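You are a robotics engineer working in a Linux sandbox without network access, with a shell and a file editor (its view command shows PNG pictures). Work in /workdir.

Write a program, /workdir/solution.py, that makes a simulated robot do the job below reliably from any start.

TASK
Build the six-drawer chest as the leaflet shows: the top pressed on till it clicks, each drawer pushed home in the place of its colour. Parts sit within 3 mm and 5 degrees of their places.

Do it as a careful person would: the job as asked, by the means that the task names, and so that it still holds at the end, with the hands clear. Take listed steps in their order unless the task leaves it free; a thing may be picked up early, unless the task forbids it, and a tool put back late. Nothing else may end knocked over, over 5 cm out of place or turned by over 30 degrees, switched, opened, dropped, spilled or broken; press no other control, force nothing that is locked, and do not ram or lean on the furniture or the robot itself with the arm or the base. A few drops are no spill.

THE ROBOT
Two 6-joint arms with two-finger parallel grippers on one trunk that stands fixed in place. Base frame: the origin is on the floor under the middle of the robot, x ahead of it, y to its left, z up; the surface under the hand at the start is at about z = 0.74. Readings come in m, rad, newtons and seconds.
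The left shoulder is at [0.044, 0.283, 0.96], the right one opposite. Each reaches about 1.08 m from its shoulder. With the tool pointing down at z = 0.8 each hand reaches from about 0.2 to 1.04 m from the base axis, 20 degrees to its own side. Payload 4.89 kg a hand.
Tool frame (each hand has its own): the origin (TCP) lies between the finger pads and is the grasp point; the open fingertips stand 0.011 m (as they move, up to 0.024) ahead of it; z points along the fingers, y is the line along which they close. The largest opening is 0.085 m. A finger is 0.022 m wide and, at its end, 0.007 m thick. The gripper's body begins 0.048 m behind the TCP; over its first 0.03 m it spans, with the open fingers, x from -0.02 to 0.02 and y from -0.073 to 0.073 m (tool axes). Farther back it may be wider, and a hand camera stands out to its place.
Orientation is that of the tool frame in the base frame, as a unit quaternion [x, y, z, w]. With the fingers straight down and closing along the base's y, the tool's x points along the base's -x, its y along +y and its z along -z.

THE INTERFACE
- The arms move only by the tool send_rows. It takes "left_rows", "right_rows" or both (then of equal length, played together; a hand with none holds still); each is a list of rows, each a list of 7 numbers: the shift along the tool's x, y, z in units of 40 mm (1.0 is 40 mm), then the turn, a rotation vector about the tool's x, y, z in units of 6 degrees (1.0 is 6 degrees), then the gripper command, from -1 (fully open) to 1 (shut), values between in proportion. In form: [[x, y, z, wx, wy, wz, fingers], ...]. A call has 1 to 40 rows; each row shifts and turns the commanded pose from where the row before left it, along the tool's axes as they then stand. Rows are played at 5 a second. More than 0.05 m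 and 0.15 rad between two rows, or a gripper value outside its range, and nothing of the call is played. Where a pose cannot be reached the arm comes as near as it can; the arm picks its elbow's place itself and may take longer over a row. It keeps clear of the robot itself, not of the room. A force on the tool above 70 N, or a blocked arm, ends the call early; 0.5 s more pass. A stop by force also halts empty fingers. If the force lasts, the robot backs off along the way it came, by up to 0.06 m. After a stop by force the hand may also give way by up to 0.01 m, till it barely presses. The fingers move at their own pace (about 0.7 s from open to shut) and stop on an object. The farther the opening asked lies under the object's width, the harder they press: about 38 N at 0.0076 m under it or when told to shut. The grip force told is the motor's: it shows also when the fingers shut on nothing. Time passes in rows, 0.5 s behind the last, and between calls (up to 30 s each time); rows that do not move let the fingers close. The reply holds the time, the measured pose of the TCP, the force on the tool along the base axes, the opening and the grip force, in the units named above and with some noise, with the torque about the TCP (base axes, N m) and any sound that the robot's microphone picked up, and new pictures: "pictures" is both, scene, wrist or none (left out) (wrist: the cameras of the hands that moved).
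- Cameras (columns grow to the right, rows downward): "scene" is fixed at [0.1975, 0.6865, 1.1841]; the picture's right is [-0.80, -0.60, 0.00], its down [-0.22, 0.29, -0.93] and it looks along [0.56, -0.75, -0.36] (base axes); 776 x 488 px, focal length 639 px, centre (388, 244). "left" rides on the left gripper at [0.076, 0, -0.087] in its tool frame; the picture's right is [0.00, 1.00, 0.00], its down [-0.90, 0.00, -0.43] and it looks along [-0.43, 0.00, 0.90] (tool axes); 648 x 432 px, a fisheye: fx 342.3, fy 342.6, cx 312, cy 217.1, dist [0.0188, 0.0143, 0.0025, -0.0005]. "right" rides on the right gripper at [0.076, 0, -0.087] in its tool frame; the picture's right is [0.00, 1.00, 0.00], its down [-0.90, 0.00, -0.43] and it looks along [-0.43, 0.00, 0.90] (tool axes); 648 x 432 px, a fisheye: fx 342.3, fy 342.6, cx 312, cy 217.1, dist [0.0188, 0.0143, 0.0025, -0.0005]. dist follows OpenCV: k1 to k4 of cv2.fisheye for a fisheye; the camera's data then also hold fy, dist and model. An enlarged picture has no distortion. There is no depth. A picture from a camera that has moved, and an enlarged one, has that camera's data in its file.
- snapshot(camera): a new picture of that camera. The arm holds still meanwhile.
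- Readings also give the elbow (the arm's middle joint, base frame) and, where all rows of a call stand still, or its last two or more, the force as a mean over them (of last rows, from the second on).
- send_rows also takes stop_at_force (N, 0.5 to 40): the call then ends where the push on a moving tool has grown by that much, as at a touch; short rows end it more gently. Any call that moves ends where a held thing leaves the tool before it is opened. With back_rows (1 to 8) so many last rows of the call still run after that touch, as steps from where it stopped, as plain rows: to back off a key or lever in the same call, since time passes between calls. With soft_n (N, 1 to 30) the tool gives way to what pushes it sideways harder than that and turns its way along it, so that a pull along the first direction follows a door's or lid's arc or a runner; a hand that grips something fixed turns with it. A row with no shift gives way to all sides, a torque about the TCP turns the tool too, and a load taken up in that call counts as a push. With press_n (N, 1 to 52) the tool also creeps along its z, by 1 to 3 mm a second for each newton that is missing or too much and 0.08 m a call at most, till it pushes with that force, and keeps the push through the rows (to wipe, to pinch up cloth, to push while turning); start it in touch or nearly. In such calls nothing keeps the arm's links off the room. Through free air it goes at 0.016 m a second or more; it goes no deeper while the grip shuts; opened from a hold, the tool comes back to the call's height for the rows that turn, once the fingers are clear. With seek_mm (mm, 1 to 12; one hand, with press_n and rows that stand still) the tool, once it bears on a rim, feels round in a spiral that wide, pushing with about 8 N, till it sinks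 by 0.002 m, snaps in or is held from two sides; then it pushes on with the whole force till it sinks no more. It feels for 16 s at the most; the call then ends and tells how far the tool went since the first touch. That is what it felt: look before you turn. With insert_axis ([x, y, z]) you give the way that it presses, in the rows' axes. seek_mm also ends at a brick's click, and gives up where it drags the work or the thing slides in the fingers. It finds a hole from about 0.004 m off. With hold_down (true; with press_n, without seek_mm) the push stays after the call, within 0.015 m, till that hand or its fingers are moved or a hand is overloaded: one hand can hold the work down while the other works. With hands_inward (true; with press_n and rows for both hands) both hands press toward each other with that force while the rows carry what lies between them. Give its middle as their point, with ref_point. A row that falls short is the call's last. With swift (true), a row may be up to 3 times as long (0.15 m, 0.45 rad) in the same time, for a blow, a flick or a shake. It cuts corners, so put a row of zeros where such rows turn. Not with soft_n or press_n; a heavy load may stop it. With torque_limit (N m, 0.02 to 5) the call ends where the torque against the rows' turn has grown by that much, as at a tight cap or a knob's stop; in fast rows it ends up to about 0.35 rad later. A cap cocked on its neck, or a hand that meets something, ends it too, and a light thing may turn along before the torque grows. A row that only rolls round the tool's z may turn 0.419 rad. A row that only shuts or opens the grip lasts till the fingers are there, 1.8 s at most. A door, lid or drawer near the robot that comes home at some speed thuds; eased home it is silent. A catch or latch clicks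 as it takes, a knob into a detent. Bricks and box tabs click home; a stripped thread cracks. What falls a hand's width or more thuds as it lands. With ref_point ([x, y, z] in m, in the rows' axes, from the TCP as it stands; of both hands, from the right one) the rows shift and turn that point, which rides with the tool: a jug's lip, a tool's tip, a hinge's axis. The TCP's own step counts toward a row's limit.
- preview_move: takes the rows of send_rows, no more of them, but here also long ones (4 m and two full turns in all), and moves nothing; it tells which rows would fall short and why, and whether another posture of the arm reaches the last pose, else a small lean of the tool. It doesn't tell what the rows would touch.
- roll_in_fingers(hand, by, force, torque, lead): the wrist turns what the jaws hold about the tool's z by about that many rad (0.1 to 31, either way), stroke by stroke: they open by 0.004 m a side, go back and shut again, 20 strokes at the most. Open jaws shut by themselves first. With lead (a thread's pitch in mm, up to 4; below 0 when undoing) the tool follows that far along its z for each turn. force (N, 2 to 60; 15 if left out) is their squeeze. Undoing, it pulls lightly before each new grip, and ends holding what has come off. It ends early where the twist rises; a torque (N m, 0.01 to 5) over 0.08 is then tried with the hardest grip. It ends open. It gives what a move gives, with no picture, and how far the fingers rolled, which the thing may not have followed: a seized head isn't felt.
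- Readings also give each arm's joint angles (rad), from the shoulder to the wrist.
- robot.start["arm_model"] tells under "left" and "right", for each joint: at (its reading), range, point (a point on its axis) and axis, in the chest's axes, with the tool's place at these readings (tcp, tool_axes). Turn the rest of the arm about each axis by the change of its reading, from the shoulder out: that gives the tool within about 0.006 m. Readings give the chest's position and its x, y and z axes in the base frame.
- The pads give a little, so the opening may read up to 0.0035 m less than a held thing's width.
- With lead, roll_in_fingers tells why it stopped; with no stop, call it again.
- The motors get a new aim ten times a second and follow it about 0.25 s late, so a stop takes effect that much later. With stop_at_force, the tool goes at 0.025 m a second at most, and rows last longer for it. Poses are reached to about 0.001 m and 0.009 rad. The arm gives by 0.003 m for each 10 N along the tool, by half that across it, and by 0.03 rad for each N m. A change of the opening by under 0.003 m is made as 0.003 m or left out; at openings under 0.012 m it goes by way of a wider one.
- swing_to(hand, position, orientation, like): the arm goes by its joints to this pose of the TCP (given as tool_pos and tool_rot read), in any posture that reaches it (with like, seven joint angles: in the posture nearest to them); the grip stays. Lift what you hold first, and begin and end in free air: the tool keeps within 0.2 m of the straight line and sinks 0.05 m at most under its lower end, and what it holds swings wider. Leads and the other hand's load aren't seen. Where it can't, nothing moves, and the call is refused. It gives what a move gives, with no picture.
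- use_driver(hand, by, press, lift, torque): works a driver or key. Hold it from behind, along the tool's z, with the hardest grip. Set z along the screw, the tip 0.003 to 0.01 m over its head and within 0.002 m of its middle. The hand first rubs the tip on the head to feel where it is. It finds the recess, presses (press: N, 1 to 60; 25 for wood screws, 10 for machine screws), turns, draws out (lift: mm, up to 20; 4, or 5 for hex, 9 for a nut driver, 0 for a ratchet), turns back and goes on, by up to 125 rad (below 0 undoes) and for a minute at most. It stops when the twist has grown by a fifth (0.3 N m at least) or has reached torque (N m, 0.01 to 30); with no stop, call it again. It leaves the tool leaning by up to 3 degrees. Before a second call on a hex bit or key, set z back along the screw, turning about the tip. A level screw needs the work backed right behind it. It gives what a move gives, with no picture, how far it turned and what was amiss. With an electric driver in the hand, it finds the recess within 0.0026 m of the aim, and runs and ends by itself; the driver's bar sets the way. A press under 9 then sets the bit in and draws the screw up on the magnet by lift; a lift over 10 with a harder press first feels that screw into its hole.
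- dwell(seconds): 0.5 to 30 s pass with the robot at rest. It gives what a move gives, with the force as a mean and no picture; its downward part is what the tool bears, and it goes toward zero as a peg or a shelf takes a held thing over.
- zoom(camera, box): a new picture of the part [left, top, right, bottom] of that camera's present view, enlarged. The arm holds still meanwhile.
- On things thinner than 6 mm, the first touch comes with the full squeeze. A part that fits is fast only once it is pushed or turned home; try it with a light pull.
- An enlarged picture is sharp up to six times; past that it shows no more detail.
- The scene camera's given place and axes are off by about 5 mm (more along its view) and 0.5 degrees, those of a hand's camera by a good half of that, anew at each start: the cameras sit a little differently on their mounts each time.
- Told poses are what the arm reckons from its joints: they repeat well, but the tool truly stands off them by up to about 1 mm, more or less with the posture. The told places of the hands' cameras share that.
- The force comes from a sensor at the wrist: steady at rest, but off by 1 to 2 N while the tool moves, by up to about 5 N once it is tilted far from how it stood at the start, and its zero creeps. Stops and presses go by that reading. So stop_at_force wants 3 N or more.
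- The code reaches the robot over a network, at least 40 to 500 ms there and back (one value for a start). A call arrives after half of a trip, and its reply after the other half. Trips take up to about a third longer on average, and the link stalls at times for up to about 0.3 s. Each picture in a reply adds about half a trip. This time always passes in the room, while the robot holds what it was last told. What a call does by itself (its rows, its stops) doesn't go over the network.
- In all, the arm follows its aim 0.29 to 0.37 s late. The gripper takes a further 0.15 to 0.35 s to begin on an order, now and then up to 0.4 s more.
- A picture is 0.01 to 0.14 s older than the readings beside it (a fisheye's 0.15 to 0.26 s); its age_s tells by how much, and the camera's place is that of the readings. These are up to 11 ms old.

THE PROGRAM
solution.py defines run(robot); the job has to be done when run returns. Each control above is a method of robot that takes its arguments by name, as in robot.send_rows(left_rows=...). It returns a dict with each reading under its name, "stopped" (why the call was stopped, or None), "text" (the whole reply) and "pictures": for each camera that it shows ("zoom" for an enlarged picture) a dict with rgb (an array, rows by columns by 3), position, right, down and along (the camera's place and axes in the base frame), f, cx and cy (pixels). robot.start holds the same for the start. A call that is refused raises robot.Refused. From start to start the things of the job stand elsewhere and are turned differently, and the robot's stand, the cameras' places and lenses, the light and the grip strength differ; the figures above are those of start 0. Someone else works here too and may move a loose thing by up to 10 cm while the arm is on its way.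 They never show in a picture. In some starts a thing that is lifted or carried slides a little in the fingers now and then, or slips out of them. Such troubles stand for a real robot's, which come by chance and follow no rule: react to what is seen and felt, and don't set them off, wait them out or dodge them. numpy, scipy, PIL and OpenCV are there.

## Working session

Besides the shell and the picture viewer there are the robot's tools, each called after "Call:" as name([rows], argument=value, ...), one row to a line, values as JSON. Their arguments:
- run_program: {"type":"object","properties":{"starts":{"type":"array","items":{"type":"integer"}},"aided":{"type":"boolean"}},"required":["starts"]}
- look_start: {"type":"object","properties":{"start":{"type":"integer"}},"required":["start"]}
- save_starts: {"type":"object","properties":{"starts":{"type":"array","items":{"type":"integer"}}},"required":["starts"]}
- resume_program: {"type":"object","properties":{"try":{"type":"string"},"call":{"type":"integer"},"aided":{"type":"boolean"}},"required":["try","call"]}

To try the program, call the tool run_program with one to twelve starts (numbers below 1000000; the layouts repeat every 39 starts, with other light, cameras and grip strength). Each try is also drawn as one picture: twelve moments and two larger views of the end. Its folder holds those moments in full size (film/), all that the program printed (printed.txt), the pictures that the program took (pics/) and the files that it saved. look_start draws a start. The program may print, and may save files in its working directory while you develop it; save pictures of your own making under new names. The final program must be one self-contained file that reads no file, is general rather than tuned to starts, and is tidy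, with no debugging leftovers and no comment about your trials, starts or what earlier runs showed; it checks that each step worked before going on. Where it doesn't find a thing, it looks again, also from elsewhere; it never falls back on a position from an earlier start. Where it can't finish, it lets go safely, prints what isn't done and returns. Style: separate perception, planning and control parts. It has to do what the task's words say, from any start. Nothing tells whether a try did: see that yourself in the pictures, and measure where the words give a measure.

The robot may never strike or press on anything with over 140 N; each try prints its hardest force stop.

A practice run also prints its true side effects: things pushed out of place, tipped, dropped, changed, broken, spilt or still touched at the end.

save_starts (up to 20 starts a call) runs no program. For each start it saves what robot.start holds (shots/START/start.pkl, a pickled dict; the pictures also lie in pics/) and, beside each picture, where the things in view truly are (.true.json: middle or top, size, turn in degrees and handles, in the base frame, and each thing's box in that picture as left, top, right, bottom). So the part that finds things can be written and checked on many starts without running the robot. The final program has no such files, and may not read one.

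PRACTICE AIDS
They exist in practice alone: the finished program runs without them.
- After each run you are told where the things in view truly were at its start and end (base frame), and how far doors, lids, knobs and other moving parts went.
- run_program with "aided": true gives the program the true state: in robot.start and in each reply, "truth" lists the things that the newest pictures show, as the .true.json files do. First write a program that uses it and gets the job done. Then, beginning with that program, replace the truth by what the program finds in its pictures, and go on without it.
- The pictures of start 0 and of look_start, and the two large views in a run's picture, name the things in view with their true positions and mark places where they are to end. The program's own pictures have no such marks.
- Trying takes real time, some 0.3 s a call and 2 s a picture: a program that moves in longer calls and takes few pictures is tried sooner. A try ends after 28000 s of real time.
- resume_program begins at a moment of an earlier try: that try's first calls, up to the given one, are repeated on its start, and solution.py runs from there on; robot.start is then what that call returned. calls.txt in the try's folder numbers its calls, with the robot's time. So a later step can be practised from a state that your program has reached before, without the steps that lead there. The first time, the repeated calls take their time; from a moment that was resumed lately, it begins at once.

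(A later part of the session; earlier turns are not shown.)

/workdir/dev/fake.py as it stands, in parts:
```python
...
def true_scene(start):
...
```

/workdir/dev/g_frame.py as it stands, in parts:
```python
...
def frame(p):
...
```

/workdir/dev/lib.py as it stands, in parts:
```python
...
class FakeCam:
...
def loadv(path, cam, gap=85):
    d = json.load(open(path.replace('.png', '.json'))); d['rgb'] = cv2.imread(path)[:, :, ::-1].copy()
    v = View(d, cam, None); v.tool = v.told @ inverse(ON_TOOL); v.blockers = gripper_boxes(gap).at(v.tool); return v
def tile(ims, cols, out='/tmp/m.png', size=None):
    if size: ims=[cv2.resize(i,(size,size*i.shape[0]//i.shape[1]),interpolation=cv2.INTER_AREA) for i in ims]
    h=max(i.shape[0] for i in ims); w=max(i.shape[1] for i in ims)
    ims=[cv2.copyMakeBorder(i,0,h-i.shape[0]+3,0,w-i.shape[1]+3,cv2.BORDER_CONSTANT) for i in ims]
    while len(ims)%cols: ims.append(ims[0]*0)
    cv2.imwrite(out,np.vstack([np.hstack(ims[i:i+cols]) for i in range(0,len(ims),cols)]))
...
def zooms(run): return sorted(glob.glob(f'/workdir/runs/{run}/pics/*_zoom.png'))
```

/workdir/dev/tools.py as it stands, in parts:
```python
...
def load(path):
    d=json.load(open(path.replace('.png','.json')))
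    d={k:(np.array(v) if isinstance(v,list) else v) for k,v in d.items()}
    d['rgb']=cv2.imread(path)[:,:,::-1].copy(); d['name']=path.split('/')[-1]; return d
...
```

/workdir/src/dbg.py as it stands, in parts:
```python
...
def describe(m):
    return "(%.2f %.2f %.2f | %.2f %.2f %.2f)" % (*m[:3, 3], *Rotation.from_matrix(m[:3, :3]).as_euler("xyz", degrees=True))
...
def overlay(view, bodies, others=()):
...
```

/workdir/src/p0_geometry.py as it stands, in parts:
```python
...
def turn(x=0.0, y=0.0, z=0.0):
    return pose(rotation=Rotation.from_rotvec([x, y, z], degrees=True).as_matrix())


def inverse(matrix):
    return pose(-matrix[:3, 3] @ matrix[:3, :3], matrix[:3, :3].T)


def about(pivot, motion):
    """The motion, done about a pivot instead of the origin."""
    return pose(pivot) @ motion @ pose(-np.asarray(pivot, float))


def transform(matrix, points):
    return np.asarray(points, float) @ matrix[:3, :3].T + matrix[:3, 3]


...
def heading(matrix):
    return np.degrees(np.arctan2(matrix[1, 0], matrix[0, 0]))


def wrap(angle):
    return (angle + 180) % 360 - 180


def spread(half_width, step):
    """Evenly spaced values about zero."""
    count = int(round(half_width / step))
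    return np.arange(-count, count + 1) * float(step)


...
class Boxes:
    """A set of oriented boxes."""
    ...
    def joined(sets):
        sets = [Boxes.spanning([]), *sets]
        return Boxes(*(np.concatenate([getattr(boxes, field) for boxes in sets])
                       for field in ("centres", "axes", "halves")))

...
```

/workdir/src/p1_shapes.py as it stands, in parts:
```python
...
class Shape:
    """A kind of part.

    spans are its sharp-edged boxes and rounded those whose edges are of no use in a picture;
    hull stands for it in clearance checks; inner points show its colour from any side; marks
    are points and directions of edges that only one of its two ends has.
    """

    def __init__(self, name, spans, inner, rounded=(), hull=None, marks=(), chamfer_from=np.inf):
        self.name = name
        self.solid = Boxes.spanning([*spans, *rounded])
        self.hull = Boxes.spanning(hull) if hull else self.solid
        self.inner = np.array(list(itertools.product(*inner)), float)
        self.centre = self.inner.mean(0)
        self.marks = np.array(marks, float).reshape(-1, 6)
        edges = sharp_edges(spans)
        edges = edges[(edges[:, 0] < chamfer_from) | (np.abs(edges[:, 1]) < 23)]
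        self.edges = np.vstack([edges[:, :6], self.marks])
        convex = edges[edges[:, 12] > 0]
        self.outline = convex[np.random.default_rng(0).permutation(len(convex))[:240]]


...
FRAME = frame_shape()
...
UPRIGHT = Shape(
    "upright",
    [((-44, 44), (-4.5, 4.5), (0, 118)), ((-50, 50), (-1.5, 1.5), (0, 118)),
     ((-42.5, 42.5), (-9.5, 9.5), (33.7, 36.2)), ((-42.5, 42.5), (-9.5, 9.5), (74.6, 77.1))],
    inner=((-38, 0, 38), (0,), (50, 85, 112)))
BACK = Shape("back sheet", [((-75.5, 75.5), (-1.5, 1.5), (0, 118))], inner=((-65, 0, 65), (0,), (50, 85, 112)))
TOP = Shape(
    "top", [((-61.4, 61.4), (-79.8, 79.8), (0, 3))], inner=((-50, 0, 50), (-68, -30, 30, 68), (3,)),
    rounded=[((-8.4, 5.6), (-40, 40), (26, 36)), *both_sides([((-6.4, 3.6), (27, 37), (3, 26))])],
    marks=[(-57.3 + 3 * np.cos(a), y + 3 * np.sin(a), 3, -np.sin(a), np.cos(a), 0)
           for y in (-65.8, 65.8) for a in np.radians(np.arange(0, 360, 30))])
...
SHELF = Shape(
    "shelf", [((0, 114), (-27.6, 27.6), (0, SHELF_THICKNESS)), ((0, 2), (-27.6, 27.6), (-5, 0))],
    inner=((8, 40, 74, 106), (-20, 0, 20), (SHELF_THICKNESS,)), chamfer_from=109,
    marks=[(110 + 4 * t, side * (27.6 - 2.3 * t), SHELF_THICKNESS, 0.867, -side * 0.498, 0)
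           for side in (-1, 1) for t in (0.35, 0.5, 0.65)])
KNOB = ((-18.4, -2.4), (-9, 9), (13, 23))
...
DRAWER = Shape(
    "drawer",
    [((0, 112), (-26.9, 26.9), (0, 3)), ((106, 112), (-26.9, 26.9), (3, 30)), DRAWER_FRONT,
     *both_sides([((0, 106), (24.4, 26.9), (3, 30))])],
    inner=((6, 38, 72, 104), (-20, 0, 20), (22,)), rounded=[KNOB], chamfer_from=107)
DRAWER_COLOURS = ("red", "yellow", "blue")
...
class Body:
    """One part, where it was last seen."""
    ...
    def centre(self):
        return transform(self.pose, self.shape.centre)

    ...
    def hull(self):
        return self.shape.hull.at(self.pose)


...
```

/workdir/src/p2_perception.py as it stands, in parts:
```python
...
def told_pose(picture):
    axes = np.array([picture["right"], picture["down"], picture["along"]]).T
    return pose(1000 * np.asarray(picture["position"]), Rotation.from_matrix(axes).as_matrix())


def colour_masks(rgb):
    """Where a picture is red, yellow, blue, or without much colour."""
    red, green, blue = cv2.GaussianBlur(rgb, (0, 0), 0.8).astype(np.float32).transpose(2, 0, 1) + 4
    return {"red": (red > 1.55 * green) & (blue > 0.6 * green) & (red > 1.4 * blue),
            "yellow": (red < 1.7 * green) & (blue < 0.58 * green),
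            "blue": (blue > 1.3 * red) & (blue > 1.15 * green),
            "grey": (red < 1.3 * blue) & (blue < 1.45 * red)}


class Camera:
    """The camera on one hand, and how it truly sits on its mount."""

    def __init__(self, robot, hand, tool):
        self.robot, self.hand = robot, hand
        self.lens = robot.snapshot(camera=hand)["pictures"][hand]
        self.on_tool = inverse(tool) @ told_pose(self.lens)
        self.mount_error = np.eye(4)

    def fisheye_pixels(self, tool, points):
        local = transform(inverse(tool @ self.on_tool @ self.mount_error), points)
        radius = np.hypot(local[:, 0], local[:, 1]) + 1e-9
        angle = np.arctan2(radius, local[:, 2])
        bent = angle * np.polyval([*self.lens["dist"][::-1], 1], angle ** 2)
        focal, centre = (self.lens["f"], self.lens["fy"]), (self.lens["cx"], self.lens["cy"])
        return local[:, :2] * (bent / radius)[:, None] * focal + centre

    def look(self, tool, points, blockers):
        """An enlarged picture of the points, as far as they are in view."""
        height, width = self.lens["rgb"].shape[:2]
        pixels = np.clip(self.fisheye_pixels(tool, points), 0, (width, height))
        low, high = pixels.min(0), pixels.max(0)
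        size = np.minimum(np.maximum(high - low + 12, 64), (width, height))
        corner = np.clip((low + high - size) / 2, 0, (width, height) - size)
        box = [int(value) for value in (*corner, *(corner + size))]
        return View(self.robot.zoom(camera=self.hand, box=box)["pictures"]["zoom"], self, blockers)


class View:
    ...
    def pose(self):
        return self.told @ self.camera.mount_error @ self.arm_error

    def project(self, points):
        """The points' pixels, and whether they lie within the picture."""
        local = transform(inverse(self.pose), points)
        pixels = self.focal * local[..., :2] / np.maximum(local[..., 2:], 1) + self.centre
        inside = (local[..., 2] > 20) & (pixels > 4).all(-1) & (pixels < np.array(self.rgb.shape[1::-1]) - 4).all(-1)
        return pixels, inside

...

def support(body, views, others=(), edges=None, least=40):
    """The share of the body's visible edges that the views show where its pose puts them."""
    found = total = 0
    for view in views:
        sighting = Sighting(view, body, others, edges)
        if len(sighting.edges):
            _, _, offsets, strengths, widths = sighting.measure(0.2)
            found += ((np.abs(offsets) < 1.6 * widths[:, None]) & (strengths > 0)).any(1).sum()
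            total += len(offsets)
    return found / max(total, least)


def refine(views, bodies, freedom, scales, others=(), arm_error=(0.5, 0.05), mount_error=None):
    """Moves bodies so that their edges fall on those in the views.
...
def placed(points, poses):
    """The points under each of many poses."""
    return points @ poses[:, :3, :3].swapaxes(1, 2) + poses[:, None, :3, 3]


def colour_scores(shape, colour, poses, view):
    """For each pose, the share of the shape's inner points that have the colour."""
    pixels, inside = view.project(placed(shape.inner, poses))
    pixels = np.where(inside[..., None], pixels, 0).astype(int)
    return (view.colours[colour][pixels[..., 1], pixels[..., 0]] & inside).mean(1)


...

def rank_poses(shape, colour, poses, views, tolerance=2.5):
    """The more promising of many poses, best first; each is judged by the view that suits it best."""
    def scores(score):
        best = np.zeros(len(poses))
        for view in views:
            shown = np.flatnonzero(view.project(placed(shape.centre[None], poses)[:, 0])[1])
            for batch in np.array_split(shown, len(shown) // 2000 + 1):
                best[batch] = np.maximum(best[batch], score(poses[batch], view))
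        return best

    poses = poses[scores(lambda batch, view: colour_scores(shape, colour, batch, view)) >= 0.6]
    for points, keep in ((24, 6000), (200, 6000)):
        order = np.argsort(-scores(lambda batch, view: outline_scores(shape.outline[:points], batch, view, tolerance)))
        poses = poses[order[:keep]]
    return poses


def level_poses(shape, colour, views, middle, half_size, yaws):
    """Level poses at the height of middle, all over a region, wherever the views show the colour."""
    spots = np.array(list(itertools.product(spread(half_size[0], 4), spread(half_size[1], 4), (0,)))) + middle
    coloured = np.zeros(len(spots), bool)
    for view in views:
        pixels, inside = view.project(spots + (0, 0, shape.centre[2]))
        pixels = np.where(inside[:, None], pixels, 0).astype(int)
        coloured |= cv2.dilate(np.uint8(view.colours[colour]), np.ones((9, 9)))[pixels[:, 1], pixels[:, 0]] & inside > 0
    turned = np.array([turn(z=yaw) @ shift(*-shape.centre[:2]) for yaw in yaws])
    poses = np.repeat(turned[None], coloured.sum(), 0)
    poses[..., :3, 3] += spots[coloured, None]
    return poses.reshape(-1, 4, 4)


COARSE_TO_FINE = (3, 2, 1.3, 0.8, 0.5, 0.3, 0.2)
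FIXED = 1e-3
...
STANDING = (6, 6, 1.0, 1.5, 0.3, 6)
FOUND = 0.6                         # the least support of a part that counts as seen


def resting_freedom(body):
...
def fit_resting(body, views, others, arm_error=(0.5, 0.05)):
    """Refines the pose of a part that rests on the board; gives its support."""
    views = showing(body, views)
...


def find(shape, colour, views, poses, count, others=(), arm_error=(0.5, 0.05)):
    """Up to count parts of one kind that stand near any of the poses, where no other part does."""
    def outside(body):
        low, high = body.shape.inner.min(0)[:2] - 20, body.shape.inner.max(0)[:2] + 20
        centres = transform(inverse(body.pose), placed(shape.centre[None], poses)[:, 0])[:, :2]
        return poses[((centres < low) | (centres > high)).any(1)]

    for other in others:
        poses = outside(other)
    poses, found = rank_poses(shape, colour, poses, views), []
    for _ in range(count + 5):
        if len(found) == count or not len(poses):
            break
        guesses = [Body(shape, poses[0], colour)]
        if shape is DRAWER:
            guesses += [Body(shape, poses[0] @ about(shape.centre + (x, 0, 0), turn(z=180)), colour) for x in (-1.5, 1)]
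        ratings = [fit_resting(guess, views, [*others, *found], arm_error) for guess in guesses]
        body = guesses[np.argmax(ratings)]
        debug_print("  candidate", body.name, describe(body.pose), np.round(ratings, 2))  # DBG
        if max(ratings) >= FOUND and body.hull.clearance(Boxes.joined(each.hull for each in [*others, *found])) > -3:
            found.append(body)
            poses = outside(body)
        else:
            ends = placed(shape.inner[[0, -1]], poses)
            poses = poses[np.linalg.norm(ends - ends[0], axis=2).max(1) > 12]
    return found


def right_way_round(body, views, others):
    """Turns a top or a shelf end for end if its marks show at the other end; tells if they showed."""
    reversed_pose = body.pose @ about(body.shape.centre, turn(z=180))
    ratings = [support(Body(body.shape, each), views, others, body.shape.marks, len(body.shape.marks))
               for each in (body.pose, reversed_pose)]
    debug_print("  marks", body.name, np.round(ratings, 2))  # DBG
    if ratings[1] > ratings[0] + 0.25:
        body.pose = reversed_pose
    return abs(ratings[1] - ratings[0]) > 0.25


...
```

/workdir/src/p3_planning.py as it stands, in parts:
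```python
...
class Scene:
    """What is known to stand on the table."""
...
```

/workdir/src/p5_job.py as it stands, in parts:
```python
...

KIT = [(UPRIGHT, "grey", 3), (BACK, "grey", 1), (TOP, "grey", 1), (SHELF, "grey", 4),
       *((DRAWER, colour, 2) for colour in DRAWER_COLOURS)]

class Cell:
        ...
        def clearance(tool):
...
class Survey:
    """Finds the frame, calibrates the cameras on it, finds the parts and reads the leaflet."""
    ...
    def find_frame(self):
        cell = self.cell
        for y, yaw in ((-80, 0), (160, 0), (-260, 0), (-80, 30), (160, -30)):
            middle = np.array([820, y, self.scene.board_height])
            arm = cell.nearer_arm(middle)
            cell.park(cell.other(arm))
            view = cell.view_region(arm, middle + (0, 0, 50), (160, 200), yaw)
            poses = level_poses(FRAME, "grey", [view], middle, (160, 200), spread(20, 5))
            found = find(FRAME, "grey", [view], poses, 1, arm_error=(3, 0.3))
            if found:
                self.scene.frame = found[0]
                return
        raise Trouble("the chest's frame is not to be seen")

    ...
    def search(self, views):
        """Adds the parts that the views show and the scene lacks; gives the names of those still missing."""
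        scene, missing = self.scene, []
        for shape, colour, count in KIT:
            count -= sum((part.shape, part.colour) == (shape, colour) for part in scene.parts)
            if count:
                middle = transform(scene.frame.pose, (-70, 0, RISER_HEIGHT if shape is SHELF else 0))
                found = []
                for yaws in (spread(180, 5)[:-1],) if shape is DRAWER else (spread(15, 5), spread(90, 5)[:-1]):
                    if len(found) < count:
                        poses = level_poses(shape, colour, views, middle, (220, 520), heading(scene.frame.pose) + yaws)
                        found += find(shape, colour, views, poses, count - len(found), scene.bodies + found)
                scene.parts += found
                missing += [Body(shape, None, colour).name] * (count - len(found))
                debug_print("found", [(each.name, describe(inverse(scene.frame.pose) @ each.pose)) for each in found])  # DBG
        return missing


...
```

```bash
cd /workdir && cat > dev/t_search.py <<'EOF'
exec(open('/workdir/dev/fake.py').read())
quiet=lambda *a:None
for run,sl in (('008_start1',slice(-5,None)),('008_start11',slice(-10,-5)),('008_start19',slice(-5,None))):
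    if len(sys.argv)>1 and sys.argv[1]!=run: continue
    Z=zooms(run); L,R=FakeCam(),FakeCam(); t=time.time()
    v=loadv(Z[0],R); debug_print=quiet
    f=find(FRAME,'grey',[v],level_poses(FRAME,'grey',[v],np.array([820,-80,752]),(160,200),spread(20,5)),1,arm_error=(3,.3))[0]
    vs=[loadv(z,R) for z in Z[1:5]]+[loadv(z,L) for z in Z[5:9]]
    refine(vs,[f],{f:((6,6,6,FIXED,FIXED,2),(0,0,0))},(4,4,*COARSE_TO_FINE,0.12),arm_error=(0.3,0.03),mount_error=(6,0.4))
    print(run,describe(f.pose),describe(L.mount_error),describe(R.mount_error),round(time.time()-t))
    S=Z[sl]; vs=[loadv(z,R) for z in S[:3]]+[loadv(z,L) for z in S[3:]]
    print([v.told[:3,3].round() for v in vs])
    class C: scene=Scene()
    C.scene.frame=f; C.scene.parts=[]
    debug_print=lambda *a: print(*a[1:],round(time.time()-t)) if 'cand' in a[0] else None
    print(Survey(C).search(vs),time.time()-t)
    tr=true_scene(int(run.split('start')[1]))
    for p in C.scene.parts:
        c=[q for q in tr.parts if q.name==p.name]
        if c:
            q=min(c,key=lambda q:np.linalg.norm(q.centre-p.centre)); print('  err',p.name,(p.centre-q.centre).round(1),round(wrap(heading(p.pose)-heading(q.pose)),1))
    tile([overlay(v,C.scene.parts,[f]) for v in vs],3,out=f'/tmp/{run}.png',size=520)
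EOF
python3 dev/t_search.py
```

```text
008_start1 (866.09 -119.70 753.04 | 0.00 -0.00 0.11) (-0.16 -0.04 -1.03 | 0.17 0.11 -0.13) (3.63 -0.03 8.84 | 0.37 -0.24 -0.01) 3
[array([ 627., -501., 1174.]), array([ 628., -340., 1174.]), array([ 627., -160., 1174.]), array([ 628.,   60., 1173.]), array([ 628.,  221., 1173.])]
upright (899.98 40.07 753.22 | -0.13 -0.07 -0.00) [0.78] 7
upright (900.43 163.94 752.84 | -0.01 0.05 0.10) [0.81] 7
upright (900.99 102.01 752.66 | 0.01 -0.03 0.29) [0.82] 7
back sheet (880.33 239.84 752.89 | -1.04 0.08 0.17) [0.87] 9
top (674.85 -140.17 753.43 | 0.00 -0.00 9.73) [0.91] 11
shelf (666.16 87.27 764.17 | 0.00 -0.00 0.16) [0.99] 14
shelf (846.98 68.87 764.97 | 0.00 0.00 0.13) [0.75] 14
shelf (665.72 259.59 764.49 | 0.00 -0.00 0.07) [0.89] 14
shelf (627.44 -291.39 765.95 | -0.00 -0.00 -0.30) [0.77] 14
shelf (665.95 173.55 764.28 | -0.00 -0.00 0.11) [0.99] 14
red drawer (850.98 -269.61 753.58 | -0.00 -0.00 0.11) [0.89 0.68 0.68] 16
red drawer (720.36 -517.03 753.52 | -0.00 0.00 142.83) [0.94 0.7  0.74] 16
yellow drawer (681.75 -361.65 753.54 | 0.00 -0.00 0.07) [0.95 0.73 0.74] 19
yellow drawer (851.16 -361.28 753.54 | -0.00 -0.00 0.10) [0.97 0.76 0.76] 20
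blue drawer (846.64 -487.63 753.45 | -0.00 -0.00 -6.13) [0.94 0.7  0.7 ] 21
['blue drawer'] 21.24308967590332
  err upright [-0.1  0.3  1.2] -0.0
  err upright [ 0.5 -0.   0.8] 0.1
  err upright [ 0.9 -0.   0.7] 0.3
  err back sheet [0.4 0.3 0.9] 0.2
  err top [-1.2 -0.2  1.4] 179.7
  err shelf [ 1.2 -0.6  0.2] 0.2
  err shelf [ 0.7 -0.3  0.5] 0.1
  err shelf [ -37.6 -293.7    1.9] -0.3
  err shelf [ 0.9 -0.3  0.3] 0.1
  err red drawer [-1.   0.5  1.6] 0.1
  err red drawer [-1.1  0.4  1.5] -0.2
  err yellow drawer [-0.2  0.4  1.5] 0.1
  err yellow drawer [-0.8  0.8  1.5] 0.1
  err blue drawer [-0.6  1.3  1.4] -0.1
008_start11 (816.27 -119.77 753.28 | -0.00 0.00 -0.05) (-1.23 -1.22 -0.58 | 0.28 -0.28 0.22) (1.35 1.46 0.54 | -0.09 0.13 -0.10) 3
[array([ 638., -579., 1174.]), array([ 639., -418., 1174.]), array([ 639., -238., 1175.]), array([ 639.,  -19., 1173.]), array([ 639.,  141., 1173.])]
upright (850.69 164.42 753.17 | 0.08 -0.18 -0.05) [0.73] 7
upright (849.96 40.43 752.97 | 0.01 -0.05 0.05) [0.71] 7
upright (850.72 102.71 752.80 | 0.08 -0.30 -0.04) [0.73] 7
back sheet (832.54 244.55 753.43 | 1.09 -0.76 -0.52) [0.81] 10
top (661.48 -119.45 753.84 | 0.00 -0.00 -0.06) [0.98] 13
shelf (628.74 -263.57 765.05 | 0.00 0.00 -0.01) [0.61] 16
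shelf (615.31 259.94 766.21 | 0.00 -0.00 -0.07) [0.87] 16
shelf (615.23 88.37 766.21 | 0.00 -0.00 -0.04) [0.9] 16
shelf (794.45 132.16 764.69 | 0.00 0.00 -0.25) [0.5] 16
shelf (798.26 73.94 765.54 | -0.00 -0.00 -2.26) [0.55] 16
shelf (615.20 2.57 765.99 | 0.00 -0.00 -0.04) [0.99] 16
red drawer (905.62 -252.73 753.23 | 0.00 0.00 -169.69) [0.82 0.67 0.67] 18
red drawer (911.64 -309.57 752.07 | -0.00 -0.00 179.99) [0.53 0.54 0.55] 18
red drawer (911.62 -309.59 752.07 | -0.00 -0.00 179.98) [0.54 0.53 0.53] 18
yellow drawer (801.70 -361.43 753.77 | 0.00 -0.00 -0.03) [0.91 0.73 0.74] 20
yellow drawer (607.86 -358.97 753.84 | 0.00 0.00 -6.37) [0.85 0.72 0.73] 20
blue drawer (809.12 -488.72 753.57 | -0.00 -0.00 -32.62) [0.88 0.7  0.69] 21
['red drawer', 'blue drawer'] 21.474342346191406
  err upright [0.4 0.3 1.2] -0.0
  err upright [-0.1  0.4  1. ] 0.1
  err upright [0.3 0.6 0.8] -0.0
  err back sheet [1.4 2.  1.4] -0.5
  err top [0.5 0.5 1.8] -0.1
  err shelf [  13.7 -265.6    1. ] -0.0
  err shelf [ 0.3 -0.1  2.2] -0.1
  err shelf [0.2 0.3 2.2] -0.0
  err shelf [0.2 0.5 2. ] -0.0
  err red drawer [-0.6  0.8  1.2] 0.3
  err yellow drawer [-0.3  0.5  1.8] -0.0
  err yellow drawer [-0.4  0.8  1.8] -0.4
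  err blue drawer [-1.3  1.   1.6] 0.4
008_start19 (816.23 -70.24 752.81 | 0.00 -0.00 -0.06) (0.93 -4.56 -2.40 | -0.04 -0.11 -0.09) (-0.84 -2.13 5.36 | -0.06 -0.21 -0.28) 2
[array([ 577., -451., 1173.]), array([ 577., -290., 1174.]), array([ 576., -111., 1174.]), array([ 579.,  110., 1172.]), array([ 578.,  268., 1172.])]
upright (850.13 89.50 752.92 | -0.11 -0.05 -0.13) [0.74] 5
upright (850.14 213.71 753.01 | 0.10 -0.05 -0.01) [0.79] 5
upright (850.58 151.75 752.69 | 0.06 -0.08 0.12) [0.79] 5
back sheet (830.87 289.57 752.39 | -1.06 0.03 -0.01) [0.83] 7
top (661.32 -70.20 753.56 | -0.00 -0.00 -0.10) [0.98] 9
shelf (616.05 309.71 764.69 | 0.00 -0.00 -0.09) [0.9] 11
shelf (616.01 137.71 764.45 | -0.00 -0.00 -0.02) [0.98] 11
shelf (797.63 119.16 764.30 | -0.00 -0.00 -0.74) [0.72] 12
shelf (616.07 223.80 764.45 | -0.00 -0.00 -0.06) [0.98] 12
shelf (615.43 51.94 764.51 | -0.00 -0.00 -0.09) [0.98] 12
red drawer (801.40 -220.41 753.10 | 0.00 -0.00 -0.08) [0.9  0.69 0.69] 13
red drawer (724.31 -377.59 753.20 | 0.00 0.00 169.00) [0.91 0.72 0.7 ] 14
yellow drawer (652.92 -259.34 753.42 | 0.00 -0.00 4.78) [0.96 0.73 0.74] 16
yellow drawer (904.88 -311.07 752.91 | 0.00 -0.00 176.34) [0.87 0.74 0.75] 16
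blue drawer (737.26 -494.85 753.24 | -0.00 -0.00 0.18) [0.92 0.73 0.74] 18
blue drawer (801.30 -404.16 752.88 | 0.00 -0.00 0.03) [0.89 0.66 0.66] 18
[] 17.86495351791382
  err upright [ 0.1 -0.3  0.9] -0.1
  err upright [ 0.1 -0.4  1. ] -0.0
  err upright [ 0.5 -0.3  0.7] 0.1
  err back sheet [0.9 0.1 0.4] -0.0
  err top [ 0.3 -0.2  1.6] -0.1
  err shelf [ 1.1 -0.4  0.7] -0.1
  err shelf [ 1.  -0.3  0.5] -0.0
  err shelf [ 1.1 -0.3  0.4] -0.1
  err shelf [ 0.4 -0.1  0.5] -0.1
  err red drawer [-0.6 -0.5  1.1] -0.1
  err red drawer [-0.8  0.4  1.2] 0.0
  err yellow drawer [-0.2 -0.5  1.4] -0.2
  err yellow drawer [-1.  -0.1  0.9] 0.3
  err blue drawer [-0.7  0.3  1.2] 0.2
  err blue drawer [-0.7 -0.1  0.9] 0.0
```

View /tmp/008_start11.png

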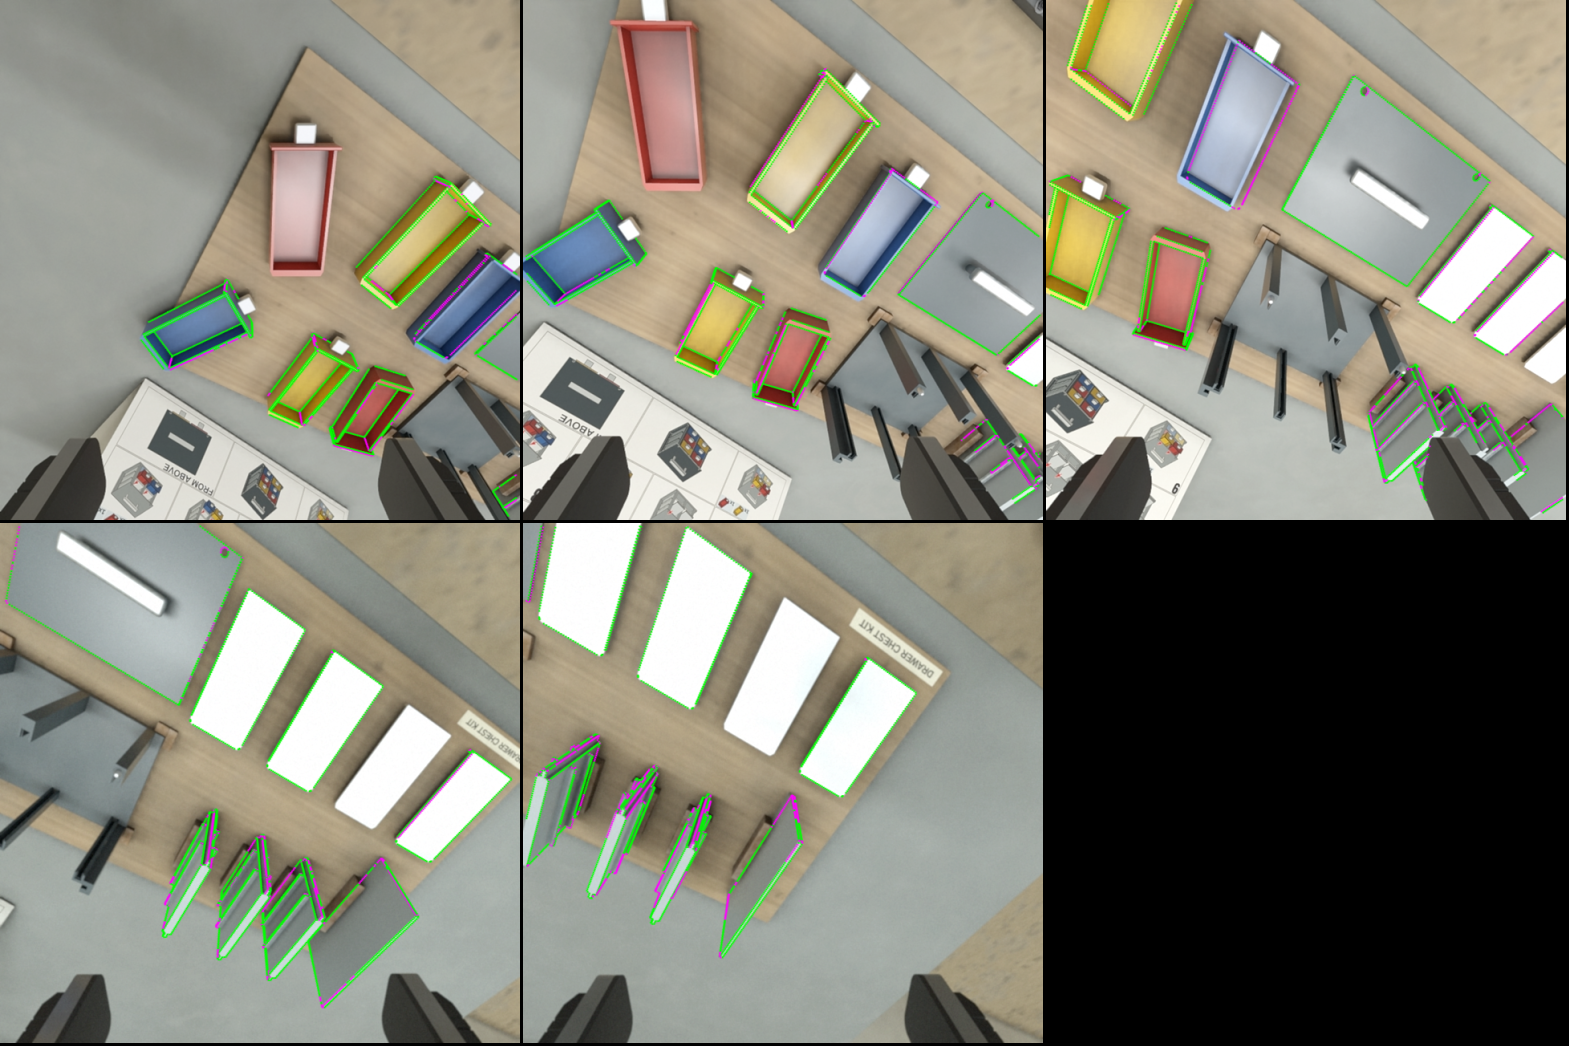

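```bash
cd /workdir && cat > /tmp/c.py <<'EOF'
exec(open('/workdir/dev/fake.py').read())
def fish(d,pts):
    T=told_pose(d); l=transform(inverse(T),pts); r=np.hypot(l[:,0],l[:,1])+1e-9; a=np.arctan2(r,l[:,2]); b=a*np.polyval([*d['dist'][::-1],1],a**2)
    return l[:,:2]*(b/r)[:,None]*(d['f'],d['fy'])+(d['cx'],d['cy'])
for s in range(20):
    st=pickle.load(open(f'/workdir/shots/{s}/start.pkl','rb')); sc=true_scene(s)
    up=[p for p in sc.parts if p.shape is UPRIGHT]
    f=sc.frame.pose[:3,3] if sc.frame else np.mean([p.pose[:3,3] for p in up],0)-(34,222,0)
    out=[]
    for cam in('left','right'):
        d=st['pictures'][cam]; im=cv2.GaussianBlur(d['rgb'],(0,0),.8).astype(float)+4
        def col(pts):
            px=fish(d,pts).round().astype(int); ok=(px>0).all(1)&(px[:,0]<647)&(px[:,1]<431); px=px[ok]
            if len(px)<3: return None
            c=np.median(im[px[:,1],px[:,0]],0); return '%.2f/%.2f/%3d'%(c[0]/c[1],c[2]/c[1],c[1])
        out.append(cam[0]+' board '+str(col(f+np.array([(-215,y,0) for y in range(-100,200,10)]))))
        if cam=='right':
            for p in sc.parts:
                if p.shape is DRAWER:
                    c=col(transform(p.pose,DRAWER.inner))
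                    if c: out.append(p.colour[0]+' '+c)
    print(s,' '.join(out))
EOF
python3 /tmp/c.py
```

```text
0 l board 1.07/0.91/128 r board 1.15/0.80/144 y 1.27/0.27/144 b 0.88/1.20/128 b 0.63/1.63/ 69 r 2.43/0.81/ 58 r 2.78/0.82/ 56 y 1.20/0.44/162
1 l board 0.91/0.95/114 r board 0.94/0.94/120 y 1.33/0.29/110 b 0.81/1.33/106 b 0.67/1.54/ 87 r 3.04/0.80/ 41 r 2.41/0.85/ 66 y 1.28/0.32/118
2 l board 1.17/0.77/106 r board 1.20/0.77/104 y 1.40/0.24/ 93 b 0.81/1.31/ 79 b 0.70/1.58/ 51 r 3.23/0.72/ 30 r 2.96/0.79/ 42 y 1.30/0.34/124
3 l board 1.03/0.92/103 r board 1.19/0.77/171 y 1.28/0.33/160 b 0.80/1.37/ 79 b 0.84/1.36/ 63 r 2.85/0.83/ 53 r 2.61/0.78/ 48 y 1.28/0.32/160
4 l board 1.09/0.87/111 r board 1.08/0.83/123 y 1.34/0.30/140 b 0.80/1.28/100 b 0.71/1.41/ 84 r 3.03/0.71/ 49 r 2.95/0.75/ 58 y 1.26/0.35/157
5 l board 0.97/0.97/ 81 r board 1.13/0.85/114 y 1.34/0.26/131 b 0.83/1.34/102 b 0.99/1.35/ 52 r 2.51/0.83/ 63 r 2.81/0.81/ 53 y 1.32/0.37/159
6 l board 1.20/0.76/108 r board 1.05/0.86/115 y 1.32/0.29/120 b 0.84/1.36/ 82 b 0.82/1.03/ 77 r 2.54/0.84/ 54 r 2.69/0.82/ 53 y 1.31/0.36/128
7 l board 1.08/0.88/131 r board 1.05/0.88/126 y 1.34/0.29/114 b 0.76/1.35/111 b 0.67/1.54/ 64 r 3.13/0.80/ 34 r 2.18/0.88/ 78 y 1.17/0.55/168
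8 l board 1.13/0.85/118 r board 1.00/0.96/107 y 1.29/0.27/119 b 0.76/1.36/113 b 0.61/1.61/ 75 r 2.93/0.77/ 41 r 2.37/0.84/ 71 y 1.16/0.38/170
9 l board 1.15/0.83/118 r board 1.02/0.96/ 85 y 1.33/0.29/112 b 0.83/1.39/ 78 b 0.61/1.68/ 59 r 2.69/0.83/ 45 r 2.84/0.89/ 40 y 1.30/0.41/110
10 l board 1.08/0.87/107 r board 1.13/0.82/112 y 1.33/0.23/137 b 0.76/1.38/ 78 b 1.09/0.86/ 43 r 3.06/0.74/ 40 r 2.56/0.76/ 61 y 1.25/0.33/156
11 l board 1.09/0.81/184 r board 0.98/0.84/188 y 1.17/0.44/183 b 0.84/1.24/125 b 0.72/1.39/126 r 2.22/0.85/ 76 r 1.78/0.92/ 95 y 1.18/0.66/160
12 l board 0.95/0.99/ 82 r board 1.02/0.97/ 93 y 1.34/0.26/106 b 0.73/1.44/ 81 b 0.89/1.35/ 37 r 2.95/0.79/ 40 r 1.35/0.88/ 42 y 1.28/0.29/133
13 l board 1.04/0.96/111 r board 1.08/0.86/141 y 1.26/0.33/132 b 0.81/1.32/118 b 0.85/1.44/ 60 r 3.01/0.81/ 39 r 2.30/0.85/ 68 y 1.15/0.50/165
14 l board 1.22/0.78/112 r board 1.05/0.81/124 y 1.21/0.33/135 b 0.77/1.34/ 89 b 0.60/1.53/ 78 r 2.40/0.77/ 54 r 2.15/0.77/ 62 y 1.16/0.53/164
15 l board 0.99/0.94/103 r board 0.96/1.00/105 y 1.30/0.32/121 b 0.77/1.41/ 93 b 0.66/1.58/ 58 r 2.90/0.87/ 39 r 1.13/0.90/ 43 y 1.27/0.37/147
16 l board 0.88/0.97/111 r board 1.14/0.75/150 y 1.28/0.37/144 b 0.90/1.16/122 b 1.04/1.11/ 46 r 2.17/0.81/ 80 r 2.58/0.68/ 53 y 1.26/0.42/152
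17 l board 0.98/1.03/ 94 r board 1.14/0.85/119 y 1.26/0.33/132 b 0.77/1.40/104 b 0.72/1.49/ 57 r 3.14/0.82/ 35 r 2.75/0.95/ 38 y 1.27/0.30/139
18 l board 1.04/0.85/ 67 r board 1.13/0.87/116 y 1.37/0.20/105 b 0.92/1.16/107 b 1.04/1.09/ 27 r 2.79/0.77/ 37 r 3.05/0.78/ 49 y 1.35/0.33/122
19 l board 1.14/0.73/141 r board 1.02/0.78/108 y 1.26/0.26/107 b 0.68/1.40/ 58 b 0.92/1.31/ 42 r 2.67/0.79/ 33 r 2.38/0.82/ 50 y 1.24/0.33/124
```

```bash
cd /workdir && python3 - <<'EOF'
import re
p='src/p2_perception.py'; s=open(p).read()
a=s.index('def colour_masks'); b=s.index('class Camera')
s=s[:a]+'''def colour_masks(rgb):
    """Where a picture is clearly red, yellow or blue; where it is tinted so, even under glare; where it is grey."""
    red, green, blue = cv2.GaussianBlur(rgb, (0, 0), 0.8).astype(np.float32).transpose(2, 0, 1) + 4
    masks = {"red": (red > 1.55 * green) & (blue > 0.6 * green) & (red > 1.4 * blue),
             "yellow": (red < 1.7 * green) & (blue < 0.58 * green),
             "blue": (blue > 1.3 * red) & (blue > 1.15 * green),
             "grey": (red < 1.3 * blue) & (blue < 1.45 * red)}
    masks["tinted"] = (masks["red"] | (blue < 0.68 * green) | ((red > 1.12 * green) & (blue > 0.9 * green))
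                       | ((blue > 1.14 * red) & (blue > 1.06 * green)))
    return masks


'''+s[b:]
s=s.replace('''def support(body, views, others=(), edges=None, least=40):
    """The share of the body's visible edges that the views show where its pose puts them."""
''','''def support(body, views, others=(), edges=None, least=0.3):
    """The share of the body's visible edges that the views show where its pose puts them.

    It is lessened where less than the share least of all the edges is visible.
    """
    edges = body.shape.edges if edges is None else edges
''').replace("return found / max(total, least)","return found / max(total, least * len(edges))")
s=s.replace('''def colour_scores(shape, colour, poses, view):
    """For each pose, the share of the shape's inner points that have the colour."""''','''def colour_scores(shape, poses, view):
    """For each pose, the share of the shape's inner points that have its look."""''')
s=s.replace("(view.colours[colour][pixels[..., 1], pixels[..., 0]] & inside).mean(1)","(view.colours[shape.look][pixels[..., 1], pixels[..., 0]] & inside).mean(1)")
s=s.replace("def rank_poses(shape, colour, poses","def rank_poses(shape, poses").replace("colour_scores(shape, colour, batch, view)","colour_scores(shape, batch, view)")
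s=s.replace('''def level_poses(shape, colour, views, middle, half_size, yaws):
    """Level poses at the height of middle, all over a region, wherever the views show the colour."""''','''def level_poses(shape, views, middle, half_size, yaws):
    """Level poses at the height of middle, all over a region, wherever the views show the shape's look."""''')
s=s.replace("np.uint8(view.colours[colour]), np.ones((9, 9)))","np.uint8(view.colours[shape.look]), np.ones((9, 9)))")
a=s.index('def find('); b=s.index('def right_way_round')
s=s[:a]+'''def drawer_colour(body, views):
    inside = transform(body.pose, list(itertools.product(range(2, 112, 4), range(-26, 27, 4), (15,))))
    votes = np.zeros(len(DRAWER_COLOURS))
    for view in views:
        pixels, shown = view.project(inside)
        columns, rows = pixels[shown].astype(int).T
        votes += [view.colours[colour][rows, columns].sum() for colour in DRAWER_COLOURS]
    return DRAWER_COLOURS[votes.argmax()]


def find(shape, views, poses, count, others=(), arm_error=(0.5, 0.05)):
    """Up to count parts of one kind that stand near any of the poses, where no other part does."""
    def outside(body):
        low, high = body.shape.inner.min(0)[:2] - 20, body.shape.inner.max(0)[:2] + 20
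        centres = transform(inverse(body.pose), placed(shape.centre[None], poses)[:, 0])[:, :2]
        return poses[((centres < low) | (centres > high)).any(1)]

    for other in others:
        poses = outside(other)
    poses, ratings, found = rank_poses(shape, poses, views), {}, []
    while len(poses) and len(ratings) < count + 6 and sum(each >= SURE for each in ratings.values()) < count:
        guesses = [Body(shape, poses[0])]
        if shape is DRAWER:
            guesses += [Body(shape, poses[0] @ about(shape.centre + (x, 0, 0), turn(z=180))) for x in (-1.5, 1)]
        fits = [fit_resting(guess, views, others, arm_error) for guess in guesses]
        body = guesses[np.argmax(fits)]
        ratings[body] = max(fits)
        debug_print("  candidate", body.name, describe(body.pose), np.round(fits, 2))  # DBG
        ends = placed(shape.inner[[0, -1]], poses)
        poses = poses[np.linalg.norm(ends - ends[0], axis=2).max(1) > 12]
        if ratings[body] >= (SURE if shape.look == "tinted" else FOUND):
            poses = outside(body)
    for body in sorted(ratings, key=ratings.get, reverse=True):
        taken = Boxes.joined(each.hull for each in [*others, *found])
        if ratings[body] >= FOUND and len(found) < count and body.hull.clearance(taken) > -3:
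            body.colour = drawer_colour(body, views) if shape is DRAWER else "grey"
            found.append(body)
    return found


'''+s[b:]
s=s.replace('''FOUND = 0.6                         # the least support of a part that counts as seen
''','''FOUND = 0.6                         # the least support of a part that counts as seen
SURE = 0.8                          # with this much, no better match is looked for
''')
s=s.replace("support(Body(body.shape, each), views, others, body.shape.marks, len(body.shape.marks))","support(Body(body.shape, each), views, others, body.shape.marks, least=1)")
open(p,'w').write(s)
p='src/p1_shapes.py'; s=open(p).read()
s=s.replace('''    hull stands for it in clearance checks; inner points show its colour from any side; marks
    are points and directions of edges that only one of its two ends has.''','''    hull stands for it in clearance checks; inner points have its look, grey or tinted, from any
    side; marks are points and directions of edges that only one of its two ends has.''')
s=s.replace('''marks=(), chamfer_from=np.inf):
        self.name = name''','''marks=(), chamfer_from=np.inf, look="grey"):
        self.name, self.look = name, look''')
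s=s.replace("rounded=[KNOB], chamfer_from=107)",'rounded=[KNOB], chamfer_from=107, look="tinted")')
open(p,'w').write(s)
p='src/p5_job.py'; s=open(p).read()
s=s.replace('''KIT = [(UPRIGHT, "grey", 3), (BACK, "grey", 1), (TOP, "grey", 1), (SHELF, "grey", 4),
       *((DRAWER, colour, 2) for colour in DRAWER_COLOURS)]''','KIT = {DRAWER: 6, UPRIGHT: 3, BACK: 1, TOP: 1, SHELF: 4}')
s=s.replace('level_poses(FRAME, "grey", ','level_poses(FRAME, ').replace('find(FRAME, "grey", ','find(FRAME, ')
s=s.replace('''        for shape, colour, count in KIT:
            count -= sum((part.shape, part.colour) == (shape, colour) for part in scene.parts)''','''        for shape, count in KIT.items():
            count -= sum(part.shape is shape for part in scene.parts)''')
s=s.replace("level_poses(shape, colour, ","level_poses(shape, ").replace("find(shape, colour, ","find(shape, ").replace("[Body(shape, None, colour).name]","[shape.name]")
open(p,'w').write(s)
EOF
sed -i "s/find(FRAME,'grey',/find(FRAME,/; s/level_poses(FRAME,'grey',/level_poses(FRAME,/" dev/t_search.py; python3 dev/t_search.py | grep -v "^  err"
```

```text
008_start1 (866.09 -119.70 753.04 | 0.00 -0.00 0.11) (-0.16 -0.04 -1.03 | 0.17 0.11 -0.13) (3.63 -0.03 8.84 | 0.37 -0.24 -0.01) 3
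[array([ 627., -501., 1174.]), array([ 628., -340., 1174.]), array([ 627., -160., 1174.]), array([ 628.,   60., 1173.]), array([ 628.,  221., 1173.])]
drawer (681.75 -361.65 753.54 | 0.00 -0.00 0.07) [0.95 0.73 0.74] 7
drawer (851.16 -361.28 753.54 | -0.00 -0.00 0.10) [0.97 0.76 0.76] 8
drawer (720.36 -517.03 753.52 | -0.00 0.00 142.83) [0.94 0.7  0.74] 8
drawer (850.98 -269.61 753.58 | -0.00 -0.00 0.11) [0.89 0.68 0.68] 8
drawer (846.64 -487.63 753.45 | -0.00 -0.00 -6.13) [0.94 0.7  0.7 ] 8
drawer (733.54 -286.97 753.93 | -0.00 -0.00 179.75) [0.84 0.66 0.66] 8
upright (899.98 40.07 753.22 | -0.13 -0.07 -0.00) [0.78] 10
upright (900.43 163.94 752.84 | -0.01 0.05 0.10) [0.81] 10
upright (900.99 102.01 752.66 | 0.01 -0.03 0.29) [0.82] 10
upright (854.75 238.57 755.40 | -0.98 -0.00 0.02) [0.42] 11
upright (879.97 234.48 752.62 | -2.30 -0.17 0.23) [0.35] 11
upright (850.30 236.89 753.51 | 0.59 -0.59 -0.12) [0.5] 11
upright (895.79 233.54 751.85 | -2.24 0.14 0.50) [0.4] 11
upright (868.79 237.08 752.71 | 0.98 -0.02 5.90) [0.35] 11
upright (908.23 232.74 753.71 | -2.91 -0.12 -0.25) [0.28] 11
back sheet (880.33 239.84 752.89 | -1.04 0.08 0.17) [0.87] 13
top (674.85 -140.17 753.43 | 0.00 -0.00 9.73) [0.91] 15
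shelf (666.16 87.27 764.17 | 0.00 -0.00 0.16) [0.99] 17
shelf (846.98 68.87 764.97 | 0.00 0.00 0.13) [0.75] 17
shelf (665.72 259.59 764.49 | 0.00 -0.00 0.07) [0.89] 17
shelf (665.95 173.55 764.28 | -0.00 -0.00 0.11) [0.99] 17
shelf (665.27 1.85 764.48 | -0.00 -0.00 0.09) [0.98] 17
[] 16.928153038024902
008_start11 (816.27 -119.77 753.28 | -0.00 0.00 -0.05) (-1.23 -1.22 -0.58 | 0.28 -0.28 0.22) (1.35 1.46 0.54 | -0.09 0.13 -0.10) 3
[array([ 638., -579., 1174.]), array([ 639., -418., 1174.]), array([ 639., -238., 1175.]), array([ 639.,  -19., 1173.]), array([ 639.,  141., 1173.])]
drawer (607.85 -358.92 753.83 | 0.00 0.00 -6.37) [0.85 0.72 0.74] 7
drawer (905.62 -252.73 753.23 | 0.00 0.00 -169.69) [0.82 0.67 0.67] 8
drawer (801.70 -361.43 753.77 | 0.00 -0.00 -0.03) [0.91 0.73 0.74] 8
drawer (809.12 -488.72 753.57 | -0.00 -0.00 -32.62) [0.88 0.7  0.69] 8
drawer (632.47 -269.47 753.77 | -0.00 -0.00 -0.03) [0.9  0.73 0.73] 8
drawer (645.28 -513.25 753.75 | 0.00 -0.00 29.87) [0.86 0.71 0.72] 8
upright (850.69 164.42 753.17 | 0.08 -0.18 -0.05) [0.73] 12
upright (849.96 40.43 752.97 | 0.01 -0.05 0.05) [0.71] 12
upright (850.71 102.69 752.80 | 0.08 -0.30 -0.05) [0.68] 12
upright (810.94 -43.60 754.31 | 0.93 -0.04 0.04) [0.39] 12
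upright (797.36 -193.94 753.00 | 1.21 -0.23 -0.82) [0.34] 12
upright (804.11 -193.72 753.88 | 1.02 -0.49 -1.50) [0.38] 12
upright (834.31 -41.99 752.25 | -0.15 -0.00 -4.14) [0.31] 12
upright (858.70 -42.70 752.56 | 0.52 -0.09 -5.29) [0.22] 12
upright (810.41 -43.91 754.54 | 0.79 -0.21 -0.13) [0.39] 12
back sheet (832.54 244.55 753.43 | 1.09 -0.76 -0.52) [0.81] 15
top (661.48 -119.45 753.84 | 0.00 -0.00 -0.06) [0.98] 18
shelf (615.31 259.94 766.21 | 0.00 -0.00 -0.07) [0.87] 21
shelf (615.23 88.37 766.21 | 0.00 -0.00 -0.04) [0.9] 21
shelf (794.45 132.16 764.69 | 0.00 0.00 -0.25) [0.5] 21
shelf (798.77 73.00 765.56 | -0.00 -0.00 0.31) [0.6] 21
shelf (615.20 2.57 765.99 | 0.00 -0.00 -0.04) [0.99] 21
shelf (615.21 174.13 766.44 | 0.00 -0.00 -0.07) [0.99] 21
[] 21.48600482940674
008_start19 (816.23 -70.24 752.81 | 0.00 -0.00 -0.06) (0.93 -4.56 -2.40 | -0.04 -0.11 -0.09) (-0.84 -2.13 5.36 | -0.06 -0.21 -0.28) 3
[array([ 577., -451., 1173.]), array([ 577., -290., 1174.]), array([ 576., -111., 1174.]), array([ 579.,  110., 1172.]), array([ 578.,  268., 1172.])]
drawer (904.88 -311.07 752.91 | 0.00 -0.00 176.34) [0.87 0.74 0.75] 8
drawer (724.31 -377.57 753.20 | 0.00 0.00 169.00) [0.91 0.72 0.69] 8
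drawer (652.94 -259.34 753.42 | 0.00 -0.00 4.78) [0.96 0.74 0.74] 9
drawer (737.26 -494.85 753.24 | -0.00 -0.00 0.18) [0.92 0.73 0.74] 9
drawer (801.26 -404.14 752.90 | 0.00 -0.00 0.03) [0.89 0.66 0.66] 9
drawer (801.40 -220.41 753.10 | 0.00 -0.00 -0.08) [0.9  0.69 0.69] 9
upright (850.13 89.50 752.92 | -0.11 -0.05 -0.13) [0.74] 11
upright (850.14 213.71 753.01 | 0.10 -0.05 -0.01) [0.79] 11
upright (850.58 151.75 752.69 | 0.06 -0.08 0.12) [0.79] 12
upright (803.58 290.52 753.48 | 1.06 -0.44 1.93) [0.38] 12
upright (822.67 291.44 752.85 | 1.26 0.27 2.09) [0.31] 12
upright (841.80 -141.13 752.06 | 1.04 -0.01 4.39) [0.25] 12
upright (803.35 290.50 753.60 | 1.07 -0.40 1.96) [0.37] 12
upright (894.31 -144.22 752.31 | -0.01 -0.08 -3.40) [0.39] 12
upright (834.95 283.30 752.04 | -1.91 0.29 1.25) [0.31] 12
back sheet (830.96 289.61 752.35 | -1.06 0.02 -0.02) [0.83] 14
top (661.32 -70.20 753.56 | -0.00 -0.00 -0.10) [0.98] 16
shelf (616.05 309.71 764.69 | 0.00 -0.00 -0.09) [0.9] 18
shelf (616.01 137.71 764.45 | -0.00 -0.00 -0.02) [0.98] 18
shelf (797.63 119.16 764.30 | -0.00 -0.00 -0.74) [0.72] 18
shelf (616.07 223.80 764.45 | -0.00 -0.00 -0.06) [0.98] 18
shelf (615.43 51.94 764.51 | -0.00 -0.00 -0.09) [0.98] 18
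[] 18.31487798690796
```

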